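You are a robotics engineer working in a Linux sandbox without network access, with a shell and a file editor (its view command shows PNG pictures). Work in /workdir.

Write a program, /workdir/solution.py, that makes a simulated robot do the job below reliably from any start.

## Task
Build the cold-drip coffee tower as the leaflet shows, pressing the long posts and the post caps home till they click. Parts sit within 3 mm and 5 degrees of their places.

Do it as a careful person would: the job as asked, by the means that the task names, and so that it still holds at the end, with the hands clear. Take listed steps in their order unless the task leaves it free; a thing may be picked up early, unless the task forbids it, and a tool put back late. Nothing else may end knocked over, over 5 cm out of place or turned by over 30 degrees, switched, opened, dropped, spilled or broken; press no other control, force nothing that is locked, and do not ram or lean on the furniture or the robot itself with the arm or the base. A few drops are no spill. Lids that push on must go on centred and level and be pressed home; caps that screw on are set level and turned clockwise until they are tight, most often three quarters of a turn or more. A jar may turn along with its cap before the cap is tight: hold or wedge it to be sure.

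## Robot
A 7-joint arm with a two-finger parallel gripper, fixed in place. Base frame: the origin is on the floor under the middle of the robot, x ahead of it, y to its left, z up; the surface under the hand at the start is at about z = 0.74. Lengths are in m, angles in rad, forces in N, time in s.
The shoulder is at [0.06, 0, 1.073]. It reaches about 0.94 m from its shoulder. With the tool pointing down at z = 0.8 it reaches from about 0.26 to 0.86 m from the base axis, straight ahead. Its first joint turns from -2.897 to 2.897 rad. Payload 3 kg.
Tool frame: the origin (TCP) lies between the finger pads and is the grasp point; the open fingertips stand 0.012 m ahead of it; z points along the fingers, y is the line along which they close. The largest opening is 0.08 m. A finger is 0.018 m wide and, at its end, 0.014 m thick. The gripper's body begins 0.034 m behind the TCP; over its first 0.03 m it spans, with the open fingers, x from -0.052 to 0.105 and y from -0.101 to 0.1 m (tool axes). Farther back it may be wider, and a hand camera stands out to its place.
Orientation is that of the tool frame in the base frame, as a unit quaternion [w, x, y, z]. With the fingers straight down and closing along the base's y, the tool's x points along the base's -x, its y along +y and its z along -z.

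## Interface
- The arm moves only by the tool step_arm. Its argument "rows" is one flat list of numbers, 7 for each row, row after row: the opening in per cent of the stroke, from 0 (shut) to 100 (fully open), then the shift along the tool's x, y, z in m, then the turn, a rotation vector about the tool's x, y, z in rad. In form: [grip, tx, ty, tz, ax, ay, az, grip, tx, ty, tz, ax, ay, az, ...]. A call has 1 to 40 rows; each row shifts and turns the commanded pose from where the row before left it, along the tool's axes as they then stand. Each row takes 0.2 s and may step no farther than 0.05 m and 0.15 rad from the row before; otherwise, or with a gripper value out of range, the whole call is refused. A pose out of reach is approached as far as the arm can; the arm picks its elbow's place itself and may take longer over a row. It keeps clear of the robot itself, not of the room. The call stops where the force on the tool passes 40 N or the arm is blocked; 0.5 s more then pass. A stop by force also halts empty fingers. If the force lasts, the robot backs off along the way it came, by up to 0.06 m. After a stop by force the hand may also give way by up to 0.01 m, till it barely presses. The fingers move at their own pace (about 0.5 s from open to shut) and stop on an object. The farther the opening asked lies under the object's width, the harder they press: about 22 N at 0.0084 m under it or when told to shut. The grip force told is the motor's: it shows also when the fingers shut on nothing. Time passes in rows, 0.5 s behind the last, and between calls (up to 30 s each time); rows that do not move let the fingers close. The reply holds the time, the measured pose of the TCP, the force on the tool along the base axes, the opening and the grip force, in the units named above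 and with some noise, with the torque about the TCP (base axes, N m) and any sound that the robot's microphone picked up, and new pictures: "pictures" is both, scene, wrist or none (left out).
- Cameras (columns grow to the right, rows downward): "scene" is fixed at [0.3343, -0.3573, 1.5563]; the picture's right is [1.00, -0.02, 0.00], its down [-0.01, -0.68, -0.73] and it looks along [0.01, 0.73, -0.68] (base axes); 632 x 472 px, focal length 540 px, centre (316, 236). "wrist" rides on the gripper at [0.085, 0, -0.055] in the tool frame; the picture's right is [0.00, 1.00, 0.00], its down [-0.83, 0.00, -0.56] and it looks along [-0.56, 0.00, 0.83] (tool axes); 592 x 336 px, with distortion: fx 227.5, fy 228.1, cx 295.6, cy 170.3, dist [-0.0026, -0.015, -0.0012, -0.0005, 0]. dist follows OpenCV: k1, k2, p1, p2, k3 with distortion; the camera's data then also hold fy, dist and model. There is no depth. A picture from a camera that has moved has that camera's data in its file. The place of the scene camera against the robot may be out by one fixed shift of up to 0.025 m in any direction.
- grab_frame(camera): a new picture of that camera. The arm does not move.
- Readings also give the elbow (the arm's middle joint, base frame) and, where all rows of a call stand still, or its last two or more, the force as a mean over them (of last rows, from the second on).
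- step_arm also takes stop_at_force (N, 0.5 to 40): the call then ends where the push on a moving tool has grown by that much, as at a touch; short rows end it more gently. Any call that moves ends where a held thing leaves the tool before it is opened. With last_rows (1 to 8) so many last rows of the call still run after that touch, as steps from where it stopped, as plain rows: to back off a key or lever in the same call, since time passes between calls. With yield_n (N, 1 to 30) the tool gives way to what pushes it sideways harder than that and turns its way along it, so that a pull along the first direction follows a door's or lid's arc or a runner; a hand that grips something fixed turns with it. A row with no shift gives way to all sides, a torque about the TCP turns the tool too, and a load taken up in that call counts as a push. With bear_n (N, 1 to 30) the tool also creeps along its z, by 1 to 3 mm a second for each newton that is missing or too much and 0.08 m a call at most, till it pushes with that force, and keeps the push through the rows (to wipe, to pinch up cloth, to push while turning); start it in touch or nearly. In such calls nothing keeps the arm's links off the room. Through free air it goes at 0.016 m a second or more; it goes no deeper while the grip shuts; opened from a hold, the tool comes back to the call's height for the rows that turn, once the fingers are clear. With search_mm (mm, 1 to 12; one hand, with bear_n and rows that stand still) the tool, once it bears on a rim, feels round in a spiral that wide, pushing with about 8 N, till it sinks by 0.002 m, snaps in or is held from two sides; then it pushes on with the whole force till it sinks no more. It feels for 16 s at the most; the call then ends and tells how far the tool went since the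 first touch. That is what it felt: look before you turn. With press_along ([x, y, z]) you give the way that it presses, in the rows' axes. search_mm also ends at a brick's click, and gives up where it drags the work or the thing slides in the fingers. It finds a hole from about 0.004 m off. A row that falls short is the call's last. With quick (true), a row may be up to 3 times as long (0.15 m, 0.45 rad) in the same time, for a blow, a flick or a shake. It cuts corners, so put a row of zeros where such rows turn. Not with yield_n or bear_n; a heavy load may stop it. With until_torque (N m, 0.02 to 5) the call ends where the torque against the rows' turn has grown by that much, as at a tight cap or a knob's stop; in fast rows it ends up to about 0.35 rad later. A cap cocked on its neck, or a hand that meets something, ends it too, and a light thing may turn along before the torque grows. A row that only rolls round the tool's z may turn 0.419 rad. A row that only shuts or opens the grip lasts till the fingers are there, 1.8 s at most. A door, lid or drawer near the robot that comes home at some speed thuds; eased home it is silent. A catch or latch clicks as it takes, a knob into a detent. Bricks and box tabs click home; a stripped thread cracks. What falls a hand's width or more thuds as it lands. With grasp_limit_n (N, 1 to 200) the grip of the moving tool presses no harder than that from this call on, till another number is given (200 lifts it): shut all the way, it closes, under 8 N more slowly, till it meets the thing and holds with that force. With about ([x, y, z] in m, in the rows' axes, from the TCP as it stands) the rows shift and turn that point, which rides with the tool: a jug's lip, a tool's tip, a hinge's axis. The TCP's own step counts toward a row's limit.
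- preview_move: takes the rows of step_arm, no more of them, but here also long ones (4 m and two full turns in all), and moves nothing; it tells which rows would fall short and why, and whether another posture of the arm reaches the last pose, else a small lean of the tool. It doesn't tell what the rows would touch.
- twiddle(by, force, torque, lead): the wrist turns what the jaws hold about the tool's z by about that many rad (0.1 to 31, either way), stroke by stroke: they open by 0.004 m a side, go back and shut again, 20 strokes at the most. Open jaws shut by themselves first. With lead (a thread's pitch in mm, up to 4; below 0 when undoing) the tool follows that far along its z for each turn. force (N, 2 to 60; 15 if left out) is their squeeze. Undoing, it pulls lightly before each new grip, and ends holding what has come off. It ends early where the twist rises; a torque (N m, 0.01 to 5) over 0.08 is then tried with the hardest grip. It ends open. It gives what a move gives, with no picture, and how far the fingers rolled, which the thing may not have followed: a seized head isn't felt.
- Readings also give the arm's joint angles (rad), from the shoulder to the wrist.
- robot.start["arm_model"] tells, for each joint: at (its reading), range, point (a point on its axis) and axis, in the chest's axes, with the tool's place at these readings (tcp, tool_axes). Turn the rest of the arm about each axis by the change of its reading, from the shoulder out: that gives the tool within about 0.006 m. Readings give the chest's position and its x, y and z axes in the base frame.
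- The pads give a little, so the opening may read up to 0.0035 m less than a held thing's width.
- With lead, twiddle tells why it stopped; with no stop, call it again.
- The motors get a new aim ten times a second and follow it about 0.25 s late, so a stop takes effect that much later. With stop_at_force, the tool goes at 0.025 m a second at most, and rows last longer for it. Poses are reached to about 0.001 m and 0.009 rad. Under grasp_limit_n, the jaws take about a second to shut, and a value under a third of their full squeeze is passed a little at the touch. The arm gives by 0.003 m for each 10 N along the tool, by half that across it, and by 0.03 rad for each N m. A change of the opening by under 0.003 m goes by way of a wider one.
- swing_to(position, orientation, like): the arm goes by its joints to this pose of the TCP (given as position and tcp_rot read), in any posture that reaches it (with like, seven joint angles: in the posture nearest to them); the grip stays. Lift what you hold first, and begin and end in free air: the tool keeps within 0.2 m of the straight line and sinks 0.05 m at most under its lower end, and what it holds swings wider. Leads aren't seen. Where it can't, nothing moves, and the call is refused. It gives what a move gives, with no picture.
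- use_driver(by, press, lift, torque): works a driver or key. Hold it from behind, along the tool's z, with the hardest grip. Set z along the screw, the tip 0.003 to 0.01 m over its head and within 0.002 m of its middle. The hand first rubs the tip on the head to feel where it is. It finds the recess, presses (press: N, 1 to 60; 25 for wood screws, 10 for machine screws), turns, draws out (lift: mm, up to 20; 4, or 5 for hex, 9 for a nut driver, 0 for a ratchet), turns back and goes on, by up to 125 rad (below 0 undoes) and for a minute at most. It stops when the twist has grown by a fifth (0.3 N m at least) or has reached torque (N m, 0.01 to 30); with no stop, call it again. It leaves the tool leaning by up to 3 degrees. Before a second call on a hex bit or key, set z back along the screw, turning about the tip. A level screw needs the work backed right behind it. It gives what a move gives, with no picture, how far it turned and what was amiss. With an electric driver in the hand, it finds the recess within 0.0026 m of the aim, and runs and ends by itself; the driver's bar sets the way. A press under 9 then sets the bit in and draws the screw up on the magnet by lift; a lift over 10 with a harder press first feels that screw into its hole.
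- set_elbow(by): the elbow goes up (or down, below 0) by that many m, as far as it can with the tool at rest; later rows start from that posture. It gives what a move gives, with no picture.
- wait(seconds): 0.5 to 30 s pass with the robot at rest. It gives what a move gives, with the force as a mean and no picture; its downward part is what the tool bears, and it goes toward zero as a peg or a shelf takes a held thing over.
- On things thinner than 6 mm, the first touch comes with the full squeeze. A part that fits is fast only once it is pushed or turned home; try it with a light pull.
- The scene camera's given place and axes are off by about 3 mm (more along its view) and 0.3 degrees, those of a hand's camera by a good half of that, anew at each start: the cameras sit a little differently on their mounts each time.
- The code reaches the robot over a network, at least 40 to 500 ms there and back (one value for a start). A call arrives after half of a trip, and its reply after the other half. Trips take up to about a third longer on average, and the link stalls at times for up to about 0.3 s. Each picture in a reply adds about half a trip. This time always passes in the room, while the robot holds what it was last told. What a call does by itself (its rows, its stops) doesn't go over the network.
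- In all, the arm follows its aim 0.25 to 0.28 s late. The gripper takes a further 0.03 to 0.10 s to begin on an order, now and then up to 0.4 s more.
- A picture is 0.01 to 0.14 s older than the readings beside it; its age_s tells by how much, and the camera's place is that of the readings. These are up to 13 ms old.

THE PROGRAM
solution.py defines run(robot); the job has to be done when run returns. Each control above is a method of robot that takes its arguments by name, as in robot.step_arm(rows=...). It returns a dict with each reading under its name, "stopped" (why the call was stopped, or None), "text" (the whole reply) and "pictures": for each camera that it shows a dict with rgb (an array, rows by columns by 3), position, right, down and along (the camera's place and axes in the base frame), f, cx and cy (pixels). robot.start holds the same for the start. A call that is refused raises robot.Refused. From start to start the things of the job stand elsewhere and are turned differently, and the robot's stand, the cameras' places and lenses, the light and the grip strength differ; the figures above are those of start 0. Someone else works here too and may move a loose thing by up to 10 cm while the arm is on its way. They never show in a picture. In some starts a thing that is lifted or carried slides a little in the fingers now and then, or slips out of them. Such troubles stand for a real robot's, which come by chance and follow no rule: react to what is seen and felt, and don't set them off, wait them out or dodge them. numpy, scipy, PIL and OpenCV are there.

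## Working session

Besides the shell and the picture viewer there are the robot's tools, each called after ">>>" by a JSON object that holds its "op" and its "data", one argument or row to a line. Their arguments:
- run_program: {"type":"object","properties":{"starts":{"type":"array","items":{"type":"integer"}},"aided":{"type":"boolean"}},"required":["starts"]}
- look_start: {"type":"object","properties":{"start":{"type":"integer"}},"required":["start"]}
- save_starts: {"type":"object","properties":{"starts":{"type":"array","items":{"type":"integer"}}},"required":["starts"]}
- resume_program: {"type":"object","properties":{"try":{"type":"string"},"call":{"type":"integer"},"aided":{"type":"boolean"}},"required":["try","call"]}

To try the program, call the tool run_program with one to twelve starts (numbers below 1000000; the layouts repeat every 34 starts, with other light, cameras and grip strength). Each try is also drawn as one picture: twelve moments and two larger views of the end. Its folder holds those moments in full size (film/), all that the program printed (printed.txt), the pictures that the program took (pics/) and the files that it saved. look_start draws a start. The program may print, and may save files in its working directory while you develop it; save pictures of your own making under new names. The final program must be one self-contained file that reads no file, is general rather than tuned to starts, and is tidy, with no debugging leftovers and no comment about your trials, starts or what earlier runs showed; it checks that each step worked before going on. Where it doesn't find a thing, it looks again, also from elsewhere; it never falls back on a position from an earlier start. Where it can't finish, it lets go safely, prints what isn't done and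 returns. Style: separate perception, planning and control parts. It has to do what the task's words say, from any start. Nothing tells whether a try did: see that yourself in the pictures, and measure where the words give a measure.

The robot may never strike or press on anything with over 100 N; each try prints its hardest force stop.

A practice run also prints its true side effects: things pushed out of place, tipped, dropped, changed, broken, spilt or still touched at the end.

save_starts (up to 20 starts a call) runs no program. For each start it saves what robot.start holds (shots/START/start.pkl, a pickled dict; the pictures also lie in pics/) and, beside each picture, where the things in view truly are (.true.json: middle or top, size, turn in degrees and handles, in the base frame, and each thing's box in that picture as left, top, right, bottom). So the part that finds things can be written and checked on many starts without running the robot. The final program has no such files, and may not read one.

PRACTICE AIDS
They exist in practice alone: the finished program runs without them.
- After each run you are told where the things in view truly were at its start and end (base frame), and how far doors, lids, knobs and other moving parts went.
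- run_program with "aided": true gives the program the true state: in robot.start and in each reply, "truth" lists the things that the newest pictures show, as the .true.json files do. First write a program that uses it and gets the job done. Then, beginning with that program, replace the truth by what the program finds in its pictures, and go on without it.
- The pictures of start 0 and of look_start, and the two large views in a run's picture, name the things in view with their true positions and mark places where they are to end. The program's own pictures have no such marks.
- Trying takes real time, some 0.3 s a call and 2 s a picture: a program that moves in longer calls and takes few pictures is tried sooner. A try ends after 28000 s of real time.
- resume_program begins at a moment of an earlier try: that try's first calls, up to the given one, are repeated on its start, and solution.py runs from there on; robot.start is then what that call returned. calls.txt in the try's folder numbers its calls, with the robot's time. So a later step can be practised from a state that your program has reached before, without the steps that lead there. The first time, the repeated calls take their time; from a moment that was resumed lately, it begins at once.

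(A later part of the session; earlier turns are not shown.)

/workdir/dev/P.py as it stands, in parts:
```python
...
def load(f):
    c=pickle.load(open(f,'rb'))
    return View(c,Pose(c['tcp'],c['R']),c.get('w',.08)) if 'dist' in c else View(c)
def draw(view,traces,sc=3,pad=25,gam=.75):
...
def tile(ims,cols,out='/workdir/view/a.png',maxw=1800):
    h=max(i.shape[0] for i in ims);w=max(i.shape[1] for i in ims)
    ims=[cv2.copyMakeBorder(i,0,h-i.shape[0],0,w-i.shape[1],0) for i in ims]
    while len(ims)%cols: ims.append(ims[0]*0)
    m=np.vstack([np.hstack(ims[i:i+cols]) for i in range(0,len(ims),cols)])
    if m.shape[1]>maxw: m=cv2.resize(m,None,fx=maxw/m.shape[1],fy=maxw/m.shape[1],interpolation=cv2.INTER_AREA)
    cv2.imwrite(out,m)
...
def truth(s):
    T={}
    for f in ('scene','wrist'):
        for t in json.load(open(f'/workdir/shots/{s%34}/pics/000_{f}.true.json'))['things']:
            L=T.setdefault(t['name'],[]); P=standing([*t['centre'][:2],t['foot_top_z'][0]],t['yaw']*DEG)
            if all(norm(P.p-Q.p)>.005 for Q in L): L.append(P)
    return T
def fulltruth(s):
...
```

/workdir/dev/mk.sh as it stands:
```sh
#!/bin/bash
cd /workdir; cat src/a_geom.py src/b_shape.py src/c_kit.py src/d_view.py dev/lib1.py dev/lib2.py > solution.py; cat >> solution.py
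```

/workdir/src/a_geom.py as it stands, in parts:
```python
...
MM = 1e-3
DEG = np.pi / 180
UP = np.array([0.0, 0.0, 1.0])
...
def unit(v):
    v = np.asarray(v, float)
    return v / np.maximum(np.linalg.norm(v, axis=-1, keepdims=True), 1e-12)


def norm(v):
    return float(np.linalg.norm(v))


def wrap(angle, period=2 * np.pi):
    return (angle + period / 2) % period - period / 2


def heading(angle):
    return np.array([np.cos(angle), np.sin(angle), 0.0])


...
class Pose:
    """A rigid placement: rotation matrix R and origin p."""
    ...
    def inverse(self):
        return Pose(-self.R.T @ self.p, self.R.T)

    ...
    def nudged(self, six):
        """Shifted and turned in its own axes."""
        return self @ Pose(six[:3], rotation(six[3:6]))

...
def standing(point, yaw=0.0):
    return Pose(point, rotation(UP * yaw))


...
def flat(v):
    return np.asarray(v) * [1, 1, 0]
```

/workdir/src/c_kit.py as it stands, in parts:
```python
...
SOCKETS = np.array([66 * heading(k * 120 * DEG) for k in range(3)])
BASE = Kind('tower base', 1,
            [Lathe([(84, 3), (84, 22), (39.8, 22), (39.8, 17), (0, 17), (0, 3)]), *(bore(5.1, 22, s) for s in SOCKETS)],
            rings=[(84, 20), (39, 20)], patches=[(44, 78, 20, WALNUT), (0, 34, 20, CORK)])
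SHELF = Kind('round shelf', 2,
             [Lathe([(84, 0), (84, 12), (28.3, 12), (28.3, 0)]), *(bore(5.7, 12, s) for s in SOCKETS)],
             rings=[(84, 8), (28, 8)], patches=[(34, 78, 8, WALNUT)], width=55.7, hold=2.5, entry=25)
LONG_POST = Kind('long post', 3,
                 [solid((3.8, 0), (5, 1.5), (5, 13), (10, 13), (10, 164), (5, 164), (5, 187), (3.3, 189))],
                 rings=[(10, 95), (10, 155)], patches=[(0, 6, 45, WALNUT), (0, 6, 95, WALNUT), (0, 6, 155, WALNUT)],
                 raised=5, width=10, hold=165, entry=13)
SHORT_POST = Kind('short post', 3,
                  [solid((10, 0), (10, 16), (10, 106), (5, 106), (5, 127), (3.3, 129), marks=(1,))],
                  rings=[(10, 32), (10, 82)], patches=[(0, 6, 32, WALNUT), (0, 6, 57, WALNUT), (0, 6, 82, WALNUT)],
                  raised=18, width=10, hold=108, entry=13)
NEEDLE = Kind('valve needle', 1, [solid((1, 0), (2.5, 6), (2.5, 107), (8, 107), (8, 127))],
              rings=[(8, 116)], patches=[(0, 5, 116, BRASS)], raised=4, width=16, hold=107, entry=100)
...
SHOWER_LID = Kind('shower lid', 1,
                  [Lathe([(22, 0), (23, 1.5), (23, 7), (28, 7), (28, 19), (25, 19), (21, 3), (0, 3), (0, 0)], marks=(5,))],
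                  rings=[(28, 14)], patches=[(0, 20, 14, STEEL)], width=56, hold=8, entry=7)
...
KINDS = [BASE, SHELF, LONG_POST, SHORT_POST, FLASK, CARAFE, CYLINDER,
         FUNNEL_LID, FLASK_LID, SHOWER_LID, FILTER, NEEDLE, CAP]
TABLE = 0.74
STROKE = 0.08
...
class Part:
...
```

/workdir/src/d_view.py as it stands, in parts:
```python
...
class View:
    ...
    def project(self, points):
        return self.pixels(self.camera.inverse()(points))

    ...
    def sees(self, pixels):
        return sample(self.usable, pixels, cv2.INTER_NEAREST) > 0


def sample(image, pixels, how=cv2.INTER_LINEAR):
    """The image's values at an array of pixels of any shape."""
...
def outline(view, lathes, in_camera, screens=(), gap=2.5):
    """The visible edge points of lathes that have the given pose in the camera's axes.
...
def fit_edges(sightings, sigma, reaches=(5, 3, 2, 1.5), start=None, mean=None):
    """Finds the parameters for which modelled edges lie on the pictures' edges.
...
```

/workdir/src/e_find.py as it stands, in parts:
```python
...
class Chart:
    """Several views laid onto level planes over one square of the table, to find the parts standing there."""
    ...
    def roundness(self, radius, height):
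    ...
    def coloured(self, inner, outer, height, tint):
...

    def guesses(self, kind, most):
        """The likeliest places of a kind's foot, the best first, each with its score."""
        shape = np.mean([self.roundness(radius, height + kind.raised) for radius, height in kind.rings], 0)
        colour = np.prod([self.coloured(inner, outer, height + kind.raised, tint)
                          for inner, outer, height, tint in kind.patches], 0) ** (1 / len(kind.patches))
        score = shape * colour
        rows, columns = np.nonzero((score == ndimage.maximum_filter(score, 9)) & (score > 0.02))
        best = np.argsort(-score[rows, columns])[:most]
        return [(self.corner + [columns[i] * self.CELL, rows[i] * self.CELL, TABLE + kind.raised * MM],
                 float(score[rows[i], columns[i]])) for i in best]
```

>>> {"op": "run_program", "data": {
  "starts": [10,15]
}}

```text
start 10: the program ran to its end; ended at 81 s after 20 calls; force stops 0; side effects: none; picture: runs/019_start10/film.png
truly, at the start (base frame, m): tower base middle [0.585, 0.559, 0.751], turned -46.0 degrees; short post middle [0.534, 0.342, 0.822], turned -51.0 degrees; short post middle [0.569, 0.299, 0.822], turned -51.0 degrees; short post middle [0.604, 0.255, 0.822], turned -51.0 degrees; round shelf middle [0.333, 0.662, 0.746], turned -44.0 degrees; round shelf middle [0.065, 0.685, 0.746], turned 131.0 degrees; glass carafe middle [0.51, 0.156, 0.792], turned 132.0 degrees; funnel lid middle [0.24, 0.406, 0.75], turned 30.0 degrees; grounds cylinder middle [0.705, 0.131, 0.777], turned 19.0 degrees; filter disc middle [0.486, 0.467, 0.769], turned 155.0 degrees; shower lid middle [0.163, 0.499, 0.749], turned -75.0 degrees; water flask middle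 [0.863, 0.234, 0.792], turned -178.0 degrees; flask lid middle [0.185, 0.774, 0.75], turned -89.0 degrees; valve needle middle [0.638, 0.214, 0.807], turned -51.0 degrees; long post middle [0.588, 0.363, 0.839], turned -51.0 degrees; post cap middle [0.408, 0.251, 0.751], turned -146.0 degrees
truly, at the end (base frame, m): tower base middle [0.585, 0.559, 0.751], turned -46.0 degrees; short post middle [0.534, 0.342, 0.822], turned -51.0 degrees; short post middle [0.569, 0.299, 0.822], turned -51.0 degrees; short post middle [0.604, 0.255, 0.822], turned -51.0 degrees; round shelf middle [0.333, 0.662, 0.746], turned -44.0 degrees; round shelf middle [0.065, 0.685, 0.746], turned 131.0 degrees; glass carafe middle [0.51, 0.156, 0.792], turned 132.0 degrees; funnel lid middle [0.24, 0.406, 0.75], turned 30.0 degrees; grounds cylinder middle [0.705, 0.131, 0.777], turned 19.0 degrees; filter disc middle [0.486, 0.467, 0.769], turned 155.0 degrees; shower lid middle [0.163, 0.499, 0.749], turned -75.0 degrees; water flask middle [0.863, 0.234, 0.792], turned -178.0 degrees; flask lid middle [0.185, 0.774, 0.75], turned -89.0 degrees; valve needle middle [0.638, 0.214, 0.807], turned -51.0 degrees; long post middle [0.588, 0.363, 0.839], turned -51.0 degrees; post cap middle [0.408, 0.251, 0.751], turned -146.0 degrees

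start 15: the program ran to its end; ended at 73 s after 20 calls; force stops 0; side effects: none; picture: runs/019_start15/film.png
truly, at the start (base frame, m): tower base middle [0.31, 0.385, 0.751], turned -53.0 degrees; short post middle [0.549, 0.356, 0.822], turned -66.0 degrees; short post middle [0.572, 0.305, 0.822], turned -66.0 degrees; short post middle [0.595, 0.254, 0.822], turned -66.0 degrees; round shelf middle [0.223, 0.59, 0.746], turned -45.0 degrees; round shelf middle [-0.066, 0.633, 0.746], turned 45.0 degrees; glass carafe middle [0.356, 0.165, 0.792], turned -34.0 degrees; funnel lid middle [0.463, 0.476, 0.75], turned 67.0 degrees; grounds cylinder middle [0.408, 0.266, 0.777], turned -128.0 degrees; filter disc middle [0.112, 0.358, 0.769], turned -70.0 degrees; shower lid middle [0.207, 0.287, 0.749], turned -127.0 degrees; water flask middle [0.534, 0.089, 0.792], turned 17.0 degrees; flask lid middle [0.059, 0.741, 0.75], turned 9.0 degrees; valve needle middle [0.617, 0.206, 0.807], turned -66.0 degrees; long post middle [0.607, 0.363, 0.839], turned -66.0 degrees; post cap middle [0.485, 0.374, 0.751], turned 22.0 degrees
truly, at the end (base frame, m): tower base middle [0.31, 0.385, 0.751], turned -53.0 degrees; short post middle [0.595, 0.254, 0.822], turned -66.0 degrees; round shelf middle [0.223, 0.59, 0.746], turned -45.0 degrees; round shelf middle [-0.066, 0.633, 0.746], turned 45.0 degrees; glass carafe middle [0.356, 0.165, 0.792], turned -34.0 degrees; funnel lid middle [0.463, 0.476, 0.75], turned 67.0 degrees; grounds cylinder middle [0.408, 0.266, 0.777], turned -128.0 degrees; filter disc middle [0.112, 0.358, 0.769], turned -70.0 degrees; shower lid middle [0.207, 0.287, 0.749], turned -127.0 degrees; water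 flask middle [0.534, 0.089, 0.792], turned 17.0 degrees; flask lid middle [0.059, 0.741, 0.75], turned 9.0 degrees; post cap middle [0.485, 0.374, 0.751], turned 22.0 degrees; post cap middle [0.389, 0.564, 0.751], turned -145.0 degrees; post cap middle [0.44, 0.334, 0.751], turned 172.0 degrees; post rack middle [0.609, 0.292, 0.765], turned -66.0 degrees
```

```bash
cd /workdir; cat runs/019_start10/log.txt; cat > dev/m1.py <<'E'
import sys,glob; sys.path.insert(0,'/workdir/dev')
from P import *
fs=sorted(glob.glob(f'runs/{sys.argv[1]}/sv*.pkl'))+sorted(glob.glob(f'runs/{sys.argv[1]}/cal*.pkl'))
ims=[]
for f in fs:
    v=load(f); im=v.rgb[...,::-1].astype('uint8').copy(); im[cv2.morphologyEx(v.usable,cv2.MORPH_GRADIENT,None)>0]=(0,0,255); ims.append(im)
tile(ims,4)
E
python dev/m1.py 019_start10
```

```text
sv00 [-0.1  0.5 -0.3] [ 0.016 -0.066 -0.007] [ 0.58 -0.6  -0.36  2.62 -0.19  1.28  0.18]
sv01 [ 0.5 -0.5  0.2] [ 0.017 -0.015 -0.   ] [ 0.93 -0.56 -0.11  2.61 -0.05  1.27  0.05]
sv02 [-0.5 -0.1  0.4] [-0.028  0.005 -0.002] [ 1.28 -0.57  0.15  2.62  0.08  1.27 -0.08]
sv03 [-1.2  0.   1.3] [ 0.001 -0.002 -0.   ] [ 1.3   0.02  0.31  2.08 -0.    1.05  0.  ]
sv04 [ 0.9 -0.3  0.5] [ 0.003 -0.001 -0.003] [ 0.99  0.02  0.09  2.07  0.    1.05 -0.  ]
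sv05 [-0.4  0.6  0.6] [ 0.001  0.001 -0.001] [ 0.7   0.02 -0.15  2.08  0.    1.04 -0.  ]
sv06 [-0.4  0.6 -0.6] [0.001 0.002 0.001] [ 0.41  0.02 -0.38  2.08  0.01  1.04 -0.  ]
sv07 [ 0.2 -0.5 -0.4] [-0.     0.03  -0.005] [ 0.28  0.6  -0.32  1.27  0.18  1.31 -0.09]
tw07 [-0.5 -0.5 -0.7] [-0.002  0.028 -0.004] [ 0.31  0.59 -0.31  1.27  0.18  1.3  -0.05]
sv08 [ 0.2 -0.2  0.1] [-0.006  0.016  0.002] [ 0.58  0.58 -0.2   1.29  0.11  1.29 -0.05]
tw08 [ 0.  -0.5  0.1] [-0.009  0.017  0.002] [ 0.61  0.58 -0.19  1.28  0.11  1.29 -0.01]
sv09 [0.7 0.4 1.5] [-0.002  0.004  0.   ] [ 0.84  0.57 -0.03  1.27  0.02  1.3  -0.  ]
tw09 [0.5 1.1 0.5] [-0.003  0.002 -0.003] [ 0.87  0.58 -0.02  1.27  0.01  1.3   0.04]
sv10 [ 1.2  0.4 -0.6] [ 0.007 -0.003 -0.   ] [ 1.13  0.58  0.09  1.28 -0.05  1.29  0.03]
tw10 [ 0.8  0.6 -0.2] [ 0.009 -0.001 -0.003] [ 1.17  0.58  0.11  1.27 -0.06  1.3   0.07]
sv11 [2.7 3.3 1.7] [ 0.022 -0.    -0.003] [ 1.4   0.6   0.26  1.25 -0.15  1.31  0.08]
tw11 [1.8 1.5 1.1] [ 0.023  0.003 -0.002] [ 1.44  0.6   0.27  1.26 -0.16  1.31  0.12]
cal0 [ 0.   1.  -1.2] [0.001 0.002 0.   ] [ 0.82  0.66 -0.02  1.34  0.01  1.14 -0.37]
cal1 [2.2 0.7 1.6] [-0.028  0.024 -0.006] [ 1.1   0.69 -0.35  1.32  0.24  1.16  1.58]
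cal2 [1.7 0.1 0.8] [ 0.02  -0.022 -0.006] [ 0.56  0.69  0.32  1.33 -0.22  1.16 -2.27]
```

View /workdir/view/a.png

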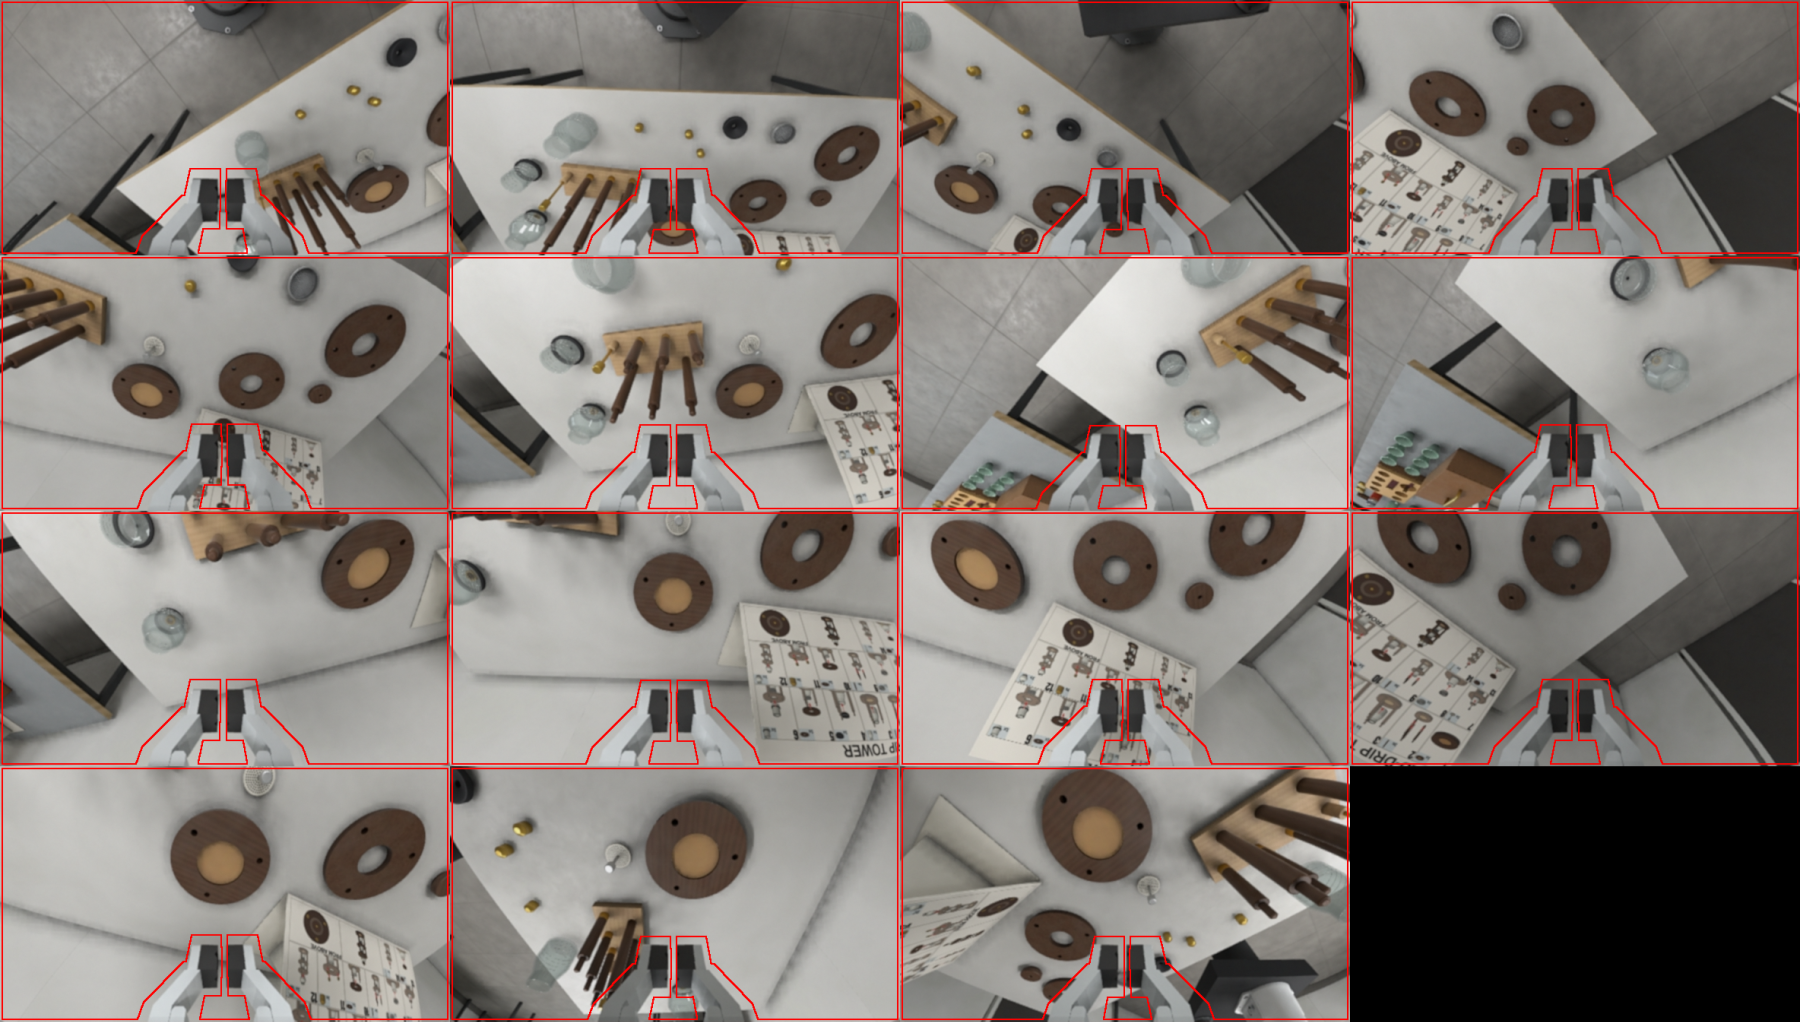

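```bash
cd /workdir; python - <<'E'
s=open('src/e_find.py').read()
s=s[:s.index('    def guesses(self')]
s+='''    def colour(self, kind):
        return np.prod([self.coloured(inner, outer, height + kind.raised, tint)
                        for inner, outer, height, tint in kind.patches], 0) ** (1 / len(kind.patches))

    def peaks(self, score, most):
        rows, columns = np.nonzero((score == ndimage.maximum_filter(score, 9)) & (score > 0.02))
        best = np.argsort(-score[rows, columns])[:most]
        return [(self.corner + [columns[i] * self.CELL, rows[i] * self.CELL, TABLE], float(score[rows[i], columns[i]]))
                for i in best]

    def guesses(self, kind, most):
        """The likeliest places of a kind on the table, the best first, each with its score."""
        shape = np.mean([self.roundness(radius, height + kind.raised) for radius, height in kind.rings], 0)
        return self.peaks(shape * self.colour(kind), most)

    def rack_guesses(self, slots, most):
        """The likeliest poses of the rack that holds these slots (kind, place in the rack)."""
        maps = {kind: self.colour(kind) for kind in {kind for kind, _ in slots}}
        first, origin = slots[0]
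        yaws = np.arange(0, 360, 1.5) * DEG
        guesses = []
        for point, _ in self.peaks(maps[first] * self.roundness(first.radius / MM, first.rings[0][1] + first.raised), 40):
            racks = [standing(point + shift, yaw) @ Pose(-origin) for yaw in yaws for shift in (0,)]
            cells = (np.array([rack([place for _, place in slots]) for rack in racks]) - self.corner)[..., :2] / self.CELL
            scores = np.mean([np.sqrt(sample(maps[kind], cells[:, i])) for i, (kind, _) in enumerate(slots)], 0)
            guesses.append((racks[np.argmax(scores)], float(scores.max())))
        return sorted(guesses, key=lambda guess: -guess[1])[:most]


def best_views(views, part, most):
    """The views that show a part whole and from nearest."""
    rim = [part.kind.radius * heading(angle) + z * UP for angle in range(6) for z in (0, part.kind.height)]
    merits = [view.sees(view.project(part.pose(rim))).mean() ** 2 / norm(view.camera.p - part.pose.p) for view in views]
    return [views[i] for i in np.argsort(merits)[::-1][:most] if merits[i] > 0]


def socket_yaw(views, part):
    """The turn of a base or shelf, from where its three sockets break the wood's colour."""
    angles = np.arange(120) * 3 * DEG
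    circle = part.pose.p + part.kind.height * UP + norm(SOCKETS[0]) * MM * np.array([heading(a) for a in angles])
    total = 0
    for view in views:
        pixels = view.project(circle)
        tints = sample(view.tint, pixels)
        odd = np.linalg.norm(tints - np.median(tints, 0), axis=1).clip(0, 0.6) * view.sees(pixels)
        total = total + ndimage.gaussian_filter1d(odd, 1, mode='wrap') - ndimage.gaussian_filter1d(odd, 4, mode='wrap')
    return angles[np.argmax(total.reshape(3, -1).sum(0))]


def screens_for(view, part, others):
    """The other parts that may hide some of this one, each with its pose in the camera's axes."""
    to_camera = view.camera.inverse()
    middles = [other.pose(UP * other.kind.height / 2) - view.camera.p for other in [part, *others]]
    widths = [np.arctan2(np.hypot(other.kind.radius, other.kind.height / 2), 0.8 * norm(middle))
              for other, middle in zip([part, *others], middles)]
    return [(other.kind.lathes, to_camera @ other.pose) for other, middle, width in zip(others, middles[1:], widths[1:])
            if other is not part and unit(middle) @ unit(middles[0]) > np.cos(width + widths[0])]


def locate(views, parts, others=(), spread=4 * MM, swivel=0.0, reaches=(6, 4, 3, 2, 1.5)):
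    """Shifts and turns the parts together, level, until they match the views. Returns that motion and the fit."""
    pivot = standing(np.mean([part.pose.p for part in parts], 0))

    def motion(x):
        return pivot.nudged([x[0], x[1], 0, 0, 0, x[2]]) @ pivot.inverse()

    def placing(view, part):
        return lambda x: view.camera.inverse() @ motion(x) @ part.pose

    sightings = [(view, part.kind.lathes, placing(view, part), screens_for(view, part, [*parts, *others]))
                 for view in views for part in parts]
    fit = fit_edges(sightings, [spread, spread, swivel + 1e-6], reaches)
    return motion(fit.x), fit


def calibrate(views, base):
    """Finds how the hand camera really sits, from views of the base from all sides. Returns that and the base's pose."""
    def pose(x):
        return base.pose.nudged([x[0], x[1], 0, 0, 0, x[2]])

    def placing(view):
        return lambda x: view.given.nudged(x[3:]).inverse() @ pose(x)

    fit = fit_edges([(view, BASE.lathes, placing(view), ()) for view in views],
                    [4 * MM, 4 * MM, 0.05] + [3 * MM] * 3 + [0.005] * 3, (6, 4, 3, 2, 1.5, 1.5))
    return fit.x[3:], pose(fit.x), fit


def standing_points(first, second):
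    """Points of the room, from corners that two nearby views have in common."""
    before, after = (view.rgb.mean(2).astype(np.uint8) for view in (first, second))
    corners = cv2.goodFeaturesToTrack(before, 800, 0.02, 4, mask=cv2.erode(first.usable, np.ones((13, 13))))
    if corners is None:
        return np.zeros((0, 3))
    rays = first.rays(corners)
    guess = second.project(first.camera.p + 0.3 * rays).astype(np.float32)[:, None]
    tracking = dict(winSize=(13, 13), maxLevel=2, flags=cv2.OPTFLOW_USE_INITIAL_FLOW)
    there, tracked, _ = cv2.calcOpticalFlowPyrLK(before, after, corners, guess.copy(), **tracking)
    back = cv2.calcOpticalFlowPyrLK(after, before, there, there - (guess - corners), **tracking)[0]
    others = second.rays(there)
    normal = np.cross(rays, others)
    depth = (np.cross(second.camera.p - first.camera.p, others) * normal).sum(1) / ((normal ** 2).sum(1) + 1e-12)
    points = first.camera.p + depth[:, None] * rays
    sound = (tracked[:, 0] > 0) & second.sees(there[:, 0]) & (np.linalg.norm(back - corners, axis=2)[:, 0] < 0.5)
    return points[sound & (depth > 0.05) & (np.linalg.norm(second.project(points) - there[:, 0], axis=1) < 0.7)]
'''
open('src/e_find.py','w').write(s)
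s=open('src/c_kit.py').read()
s=s.replace("TABLE = 0.74","""RACK_SLOTS = [(kind, np.array([u, v, 0]) * MM) for kind, v, row in
              ((NEEDLE, 0, (109,)), (SHORT_POST, 0, (-56, 0, 56)), (LONG_POST, 56, (-38, 22, 82))) for u in row]
TABLE = 0.74""")
open('src/c_kit.py','w').write(s)
E
cat > dev/det.py <<'E'
import sys,time,glob; sys.path.insert(0,'/workdir/dev')
from P import *
for run in sys.argv[1:]:
    s=int(run.split('start')[1]); T=fulltruth(s); vs=[load(f) for f in sorted(glob.glob(f'runs/{run}/sv*.pkl'))]; cs=[load(f) for f in sorted(glob.glob(f'runs/{run}/cal*.pkl'))]
    t=time.time(); b=T['tower base'][0]
    B=Part(BASE,standing(Chart(cs,b.p,.2).guesses(BASE,1)[0][0])); B.pose=standing(B.pose.p,socket_yaw(cs,B))
    corr,pose,f=calibrate(best_views(cs+vs,B,7),B)
    print(run,'base',((pose.p-b.p)*1e3)[:2].round(1),round(wrap(pose.yaw-b.yaw-90*DEG,120*DEG)/DEG,1),corr*1e3,'sup %.2f'%f.support)
    vs=vs+cs
    for v in vs: v.camera=v.given.nudged(corr)
    C=Chart(vs,b.p,.7); out=[]
    for k in KINDS:
        if k.raised or k is BASE: continue
        o=[]
        for p,sc in C.guesses(k,k.count+2):
            P=Part(k,standing(p)); bv=best_views(vs,P,4)
            if k is SHELF: P.pose=standing(p,socket_yaw(bv,P))
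            m,f=locate(bv,[P],reaches=(3,2,1.5),swivel=.05*(k is SHELF))
            near=[(norm(flat(p-Q.p)),n) for n,L in T.items() for Q in L]; d,n=min(near)
            o.append('%.2f/%.2f%s'%(sc,f.support,'*' if d<.006 and n==k.name else '('+n[:3]+n[-2:]+')' if d<.04 else ''))
        out.append(k.name[:7]+k.name[-2:]+' '+' '.join(o))
    print('   ',' | '.join(out))
    o=[]
    for rack,sc in C.rack_guesses(RACK_SLOTS,3):
        ps=[Part(k,rack@Pose(pl+UP*k.raised*MM)) for k,pl in RACK_SLOTS]
        m,f=locate(best_views(vs,ps[2],4),ps,swivel=.04,reaches=(4,3,2,1.5)); R=m@rack
        o.append('%.2f/%.2f err %.1f %.1f'%(sc,f.support,norm(flat(R.p-T['short post'][1].p))*1e3,wrap(R.yaw-T['short post'][1].yaw)/DEG))
    print('    rack',' | '.join(o),'%.0fs'%(time.time()-t))
E
(python dev/det.py 019_start10 018_start0 018_start4 018_start5 018_start12 > /tmp/a.txt 2>&1 &  python dev/det.py 019_start15 018_start19 018_start21 018_start31 > /tmp/b.txt 2>&1; wait); cat /tmp/a.txt /tmp/b.txt
```

```text
019_start10 base [-0.2  1. ] -0.4 [ 1.76 -0.58 -1.82 -4.89  3.41  0.31] sup 0.94
    round slf 0.71/0.96* 0.70/0.96* 0.34/0.30(towse) 0.08/0.17 | water fsk 0.25/0.76* 0.22/0.33(glafe) 0.15/0.35(groer) | glass cfe 0.35/0.87* 0.19/0.36(watsk) 0.14/0.26(groer) | groundser 0.38/0.83* 0.13/0.53(watsk) 0.11/0.29 | funnel id 0.69/0.98* 0.21/0.19 0.20/0.17 | flask lid 0.71/0.98* 0.28/0.29 0.28/0.19 | shower id 0.55/0.59(shoid) 0.39/0.61(groer) 0.29/0.49(roulf) | filter sc 0.24/0.78* 0.20/0.42(roulf) 0.18/0.44 | post caap 0.30/1.00* 0.27/0.93 0.27/1.00
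    rack 0.81/0.86 err 0.7 0.1 | 0.35/0.13 err 341.2 -28.4 | 0.27/0.16 err 102.2 -126.7 43s
018_start0 base [-1.2 -0. ] -0.1 [-0.16  1.16 -3.22 -2.4   1.47 -0.61] sup 0.95
    round slf 0.68/0.99* 0.68/0.97* 0.37/0.25(towse) 0.08/0.14 | water fsk 0.26/0.79* 0.16/0.45(groer) 0.16/0.24(glafe) | glass cfe 0.35/0.70* 0.19/0.51(watsk) 0.17/0.31(groer) | groundser 0.38/0.86* 0.17/0.52(watsk) 0.12/0.33(shoid) | funnel id 0.71/0.98* 0.18/0.11 0.17/0.13 | flask lid 0.53/0.88* 0.29/0.23 0.28/0.29 | shower id 0.55/0.71(shoid) 0.35/0.50(groer) 0.20/0.38(roulf) | filter sc 0.28/0.71* 0.22/0.41(roulf) 0.20/0.45 | post caap 0.32/0.94 0.29/0.99* 0.18/0.99 0.03/0.38 0.02/0.09
    rack 0.74/0.86 err 1.3 -0.4 | 0.48/0.26 err 59.9 153.0 | 0.45/0.12 err 286.5 -135.0 15s
018_start4 base [0.7 0.7] -0.2 [-0.25  3.35 -1.24 -0.77  0.99 -0.74] sup 0.97
    round slf 0.68/0.98* 0.64/0.95* 0.32/0.37(towse) 0.07/0.13 | water fsk 0.27/0.30(glafe) 0.24/0.89* 0.13/0.53(groer) | glass cfe 0.43/0.88* 0.19/0.45(watsk) 0.10/0.40(groer) | groundser 0.33/0.89* 0.17/0.62(watsk) 0.14/0.45(shoid) | funnel id 0.61/1.00* 0.23/0.17 0.20/0.10 | flask lid 0.61/0.96* 0.28/0.19 0.27/0.35 | shower id 0.56/0.48(shoid) 0.42/0.61(groer) 0.30/0.44(roulf) | filter sc 0.26/0.82* 0.17/0.39 0.17/0.40(roulf) | post caap 0.28/0.94* 0.23/1.00 0.21/1.00 0.04/0.26 0.03/0.29
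    rack 0.77/0.85 err 1.2 -0.2 | 0.60/0.17 err 189.9 112.6 | 0.56/0.18 err 187.8 81.8 16s
018_start5 base [-0.3  0.9] -0.1 [-0.69  0.54 -2.2  -1.25  0.75 -1.7 ] sup 0.97
    round slf 0.71/0.98* 0.66/0.98* 0.34/0.37(towse) 0.08/0.21 | water fsk 0.30/0.83* 0.15/0.39(groer) 0.10/0.36(glafe) | glass cfe 0.22/0.50(watsk) 0.21/0.77* 0.13/0.30(groer) | groundser 0.32/0.85* 0.15/0.61(watsk) 0.12/0.36 | funnel id 0.61/0.98* 0.22/0.32 0.20/0.31 | flask lid 0.57/0.90* 0.29/0.24 0.28/0.21 | shower id 0.59/0.76* 0.38/0.47 0.37/0.51(groer) | filter sc 0.27/0.81* 0.16/0.39(roulf) 0.14/0.35 | post caap 0.30/1.00* 0.25/0.95 0.19/0.99 0.03/0.53(shost) 0.02/0.43(shost)
    rack 0.71/0.38 err 10.4 3.5 | 0.53/0.15 err 264.4 120.4 | 0.40/0.12 err 276.4 -74.2 15s
018_start12 base [-0.8  1. ] 0.0 [ 0.36 -0.15 -1.25 -0.7  -0.1  -0.16] sup 0.98
    round slf 0.71/0.95* 0.68/0.96* 0.33/0.34(towse) 0.08/0.13 | water fsk 0.24/0.81* 0.19/0.30(glafe) 0.08/0.39(groer) | glass cfe 0.34/0.77* 0.18/0.33(watsk) 0.06/0.44(groer) | groundser 0.21/0.56(watsk) 0.17/0.70* 0.11/0.39(shoid) | funnel id 0.67/0.96* 0.21/0.55 0.19/0.16 | flask lid 0.65/0.94* 0.27/0.20 0.27/0.16 | shower id 0.51/0.50(shoid) 0.26/0.48(roulf) 0.22/0.48(roulf) | filter sc 0.20/0.32(roulf) 0.19/0.41(roulf) 0.19/0.46 | post caap 0.38/0.97 0.23/0.99* 0.19/0.99 0.02/0.22 0.02/0.41
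    rack 0.74/0.88 err 1.7 0.1 | 0.61/0.17 err 208.7 119.2 | 0.58/0.15 err 191.3 92.8 13s
019_start15 base [0.5 1.1] 0.4 [ 1.37 -0.1   1.14 -0.35 -1.41  2.22] sup 0.96
    round slf 0.72/0.97* 0.69/0.98* 0.35/0.28(towse) 0.09/0.10 | water fsk 0.27/0.82* 0.24/0.28(glafe) 0.13/0.48(groer) | glass cfe 0.40/0.81* 0.20/0.56(watsk) 0.11/0.25(groer) | groundser 0.35/0.91* 0.20/0.59(watsk) 0.11/0.39(shoid) | funnel id 0.62/1.00* 0.21/0.64 0.19/0.18 | flask lid 0.68/1.00* 0.31/0.29 0.29/0.28 | shower id 0.50/0.77* 0.45/0.66(groer) 0.33/0.45(roulf) | filter sc 0.32/0.89* 0.18/0.46 0.18/0.47 | post caap 0.25/1.00* 0.21/0.99 0.20/0.99 0.04/0.49(lonst) 0.02/0.30(shost)
    rack 0.76/0.89 err 1.0 0.4 41s
018_start19 base [-0.4 -0.6] -0.1 [ 0.36  1.3  -1.7  -0.    0.94 -1.52] sup 0.96
    round slf 0.70/0.92* 0.60/0.95* 0.35/0.26(towse) 0.08/0.14 | water fsk 0.25/0.79* 0.22/0.30(glafe) 0.12/0.37(groer) | glass cfe 0.37/0.75* 0.17/0.32(watsk) 0.11/0.18(groer) | groundser 0.29/0.81* 0.20/0.50(watsk) 0.13/0.33(shoid) | funnel id 0.63/0.88* 0.34/0.22 0.23/0.25 | flask lid 0.63/0.92* 0.27/0.15 0.25/0.15 | shower id 0.52/0.59* 0.39/0.47(roulf) 0.37/0.52(groer) | filter sc 0.23/0.40 0.23/0.47 0.22/0.77* | post caap 0.30/0.91* 0.21/0.97 0.20/0.90 0.04/0.67(watsk) 0.04/0.42(lonst)
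    rack 0.76/0.83 err 1.3 0.5 | 0.47/0.10 err 177.4 36.9 | 0.30/0.29 err 56.9 -46.2 15s
018_start21 base [-0.1  0.9] -0.0 [ 0.21  0.45  3.52 -1.43  1.63  1.9 ] sup 0.97
    round slf 0.69/0.98* 0.67/0.97* 0.35/0.33(towse) 0.08/0.21 | water fsk 0.26/0.83* 0.20/0.26(glafe) 0.16/0.47(groer) | glass cfe 0.42/0.87* 0.22/0.51(watsk) 0.16/0.28(groer) | groundser 0.40/0.87* 0.15/0.64(watsk) 0.14/0.40 | funnel id 0.66/0.97* 0.34/0.58 0.31/0.50 | flask lid 0.61/0.91* 0.27/0.25 0.27/0.23 | shower id 0.59/0.77* 0.37/0.44 0.37/0.53(groer) | filter sc 0.22/0.72* 0.19/0.39(roulf) 0.18/0.37 | post caap 0.26/0.96* 0.23/0.96 0.18/1.00 0.04/0.30 0.03/0.20
    rack 0.73/0.84 err 1.5 -0.5 | 0.72/0.84 err 1.5 -0.5 | 0.47/0.16 err 414.1 -49.0 15s
018_start31 base [-0.1 -0.3] -0.3 [ 0.93 -0.26 -1.93  0.86 -0.76  0.73] sup 0.96
    round slf 0.70/0.98* 0.63/0.98* 0.33/0.35(towse) 0.07/0.17 | water fsk 0.30/0.87* 0.19/0.31(glafe) 0.07/0.31(shoid) | glass cfe 0.35/0.85* 0.22/0.51(watsk) 0.06/0.25(shoid) | groundser 0.18/0.61(watsk) 0.11/0.31 0.09/0.37(shoid) | funnel id 0.67/0.97* 0.24/0.22 0.22/0.37 | flask lid 0.59/0.95* 0.27/0.20 0.27/0.31 | shower id 0.55/0.80* 0.34/0.30 0.31/0.45(roulf) | filter sc 0.26/0.83* 0.21/0.40 0.19/0.46 | post caap 0.31/0.97* 0.30/0.99 0.20/0.99 0.02/0.38 0.02/0.24
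    rack 0.76/0.86 err 1.0 -0.0 | 0.59/0.15 err 426.9 29.3 | 0.22/0.15 err 273.6 -104.2 15s
```

```bash
cd /workdir; cat > dev/t.py <<'E'
import sys,time,glob; sys.path.insert(0,'/workdir/dev')
from P import *
ims=[]
for run in ('019_start10','018_start4'):
    s=int(run.split('start')[1]); T=fulltruth(s); vs=[load(f) for f in sorted(glob.glob(f'runs/{run}/sv*.pkl'))]
    P=Part(SHOWER_LID,T['shower lid'][0]); g=Chart(vs,P.pose.p,.1).guesses(SHOWER_LID,1); print((g[0][0]-P.pose.p)*1e3)
    for v in best_views(vs,P,3):
        t=outline(v,P.kind.lathes,v.camera.inverse()@P.pose); ims.append(draw(v,[t],6,10))
for f in sorted(glob.glob('runs/00[57]_start0/show*.pkl'))[:3]:
    v=load(f); v.camera=v.given.nudged(np.array([.43,.73,-3.2,-3.4,-.58,.29])*1e-3); P=Part(SHOWER_LID,truth(0)['shower lid'][0])
    m,fit=locate([v],[P]); print(f,fit.support,fit.x*1e3); ims.append(draw(v,fit.traces,3,10))
tile(ims,5)
E
python dev/t.py; ls runs/005_start0 runs/007_start0 | tr '\n' ' '
```

```text
[3. 5. 0.]
[-1.  3.  0.]
runs/005_start0/shower0.pkl 0.8203125 [-1.56 -0.36  0.  ]
runs/005_start0/shower1.pkl 0.8523206751054853 [-1.47 -0.06  0.  ]
runs/005_start0/shower2.pkl 0.61328125 [-1.38 -0.2   0.  ]
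runs/005_start0: base0.pkl base1.pkl base2.pkl calls.txt cap0.pkl cap1.pkl cap2.pkl carafe0.pkl carafe1.pkl carafe2.pkl cyl0.pkl cyl1.pkl cyl2.pkl film.png filter0.pkl filter1.pkl filter2.pkl flask0.pkl flask1.pkl flask2.pkl funnel0.pkl funnel1.pkl funnel2.pkl lid0.pkl lid1.pkl lid2.pkl printed.txt rack0.pkl rack1.pkl rack2.pkl shelf0.pkl shelf1.pkl shelf2.pkl shower0.pkl shower1.pkl shower2.pkl solution.py  runs/007_start0: calls.txt cap_s0.pkl cap_s1.pkl cap_w.pkl carafe_s0.pkl carafe_s1.pkl carafe_w.pkl cyl_s0.pkl cyl_s1.pkl cyl_w.pkl film.png filter_s0.pkl filter_s1.pkl filter_w.pkl flask_s0.pkl flask_s1.pkl flask_w.pkl long_s0.pkl long_s1.pkl long_w.pkl needle_s0.pkl needle_s1.pkl needle_w.pkl printed.txt short_s0.pkl short_s1.pkl short_w.pkl shower_s0.pkl shower_s1.pkl shower_w.pkl solution.py 
```

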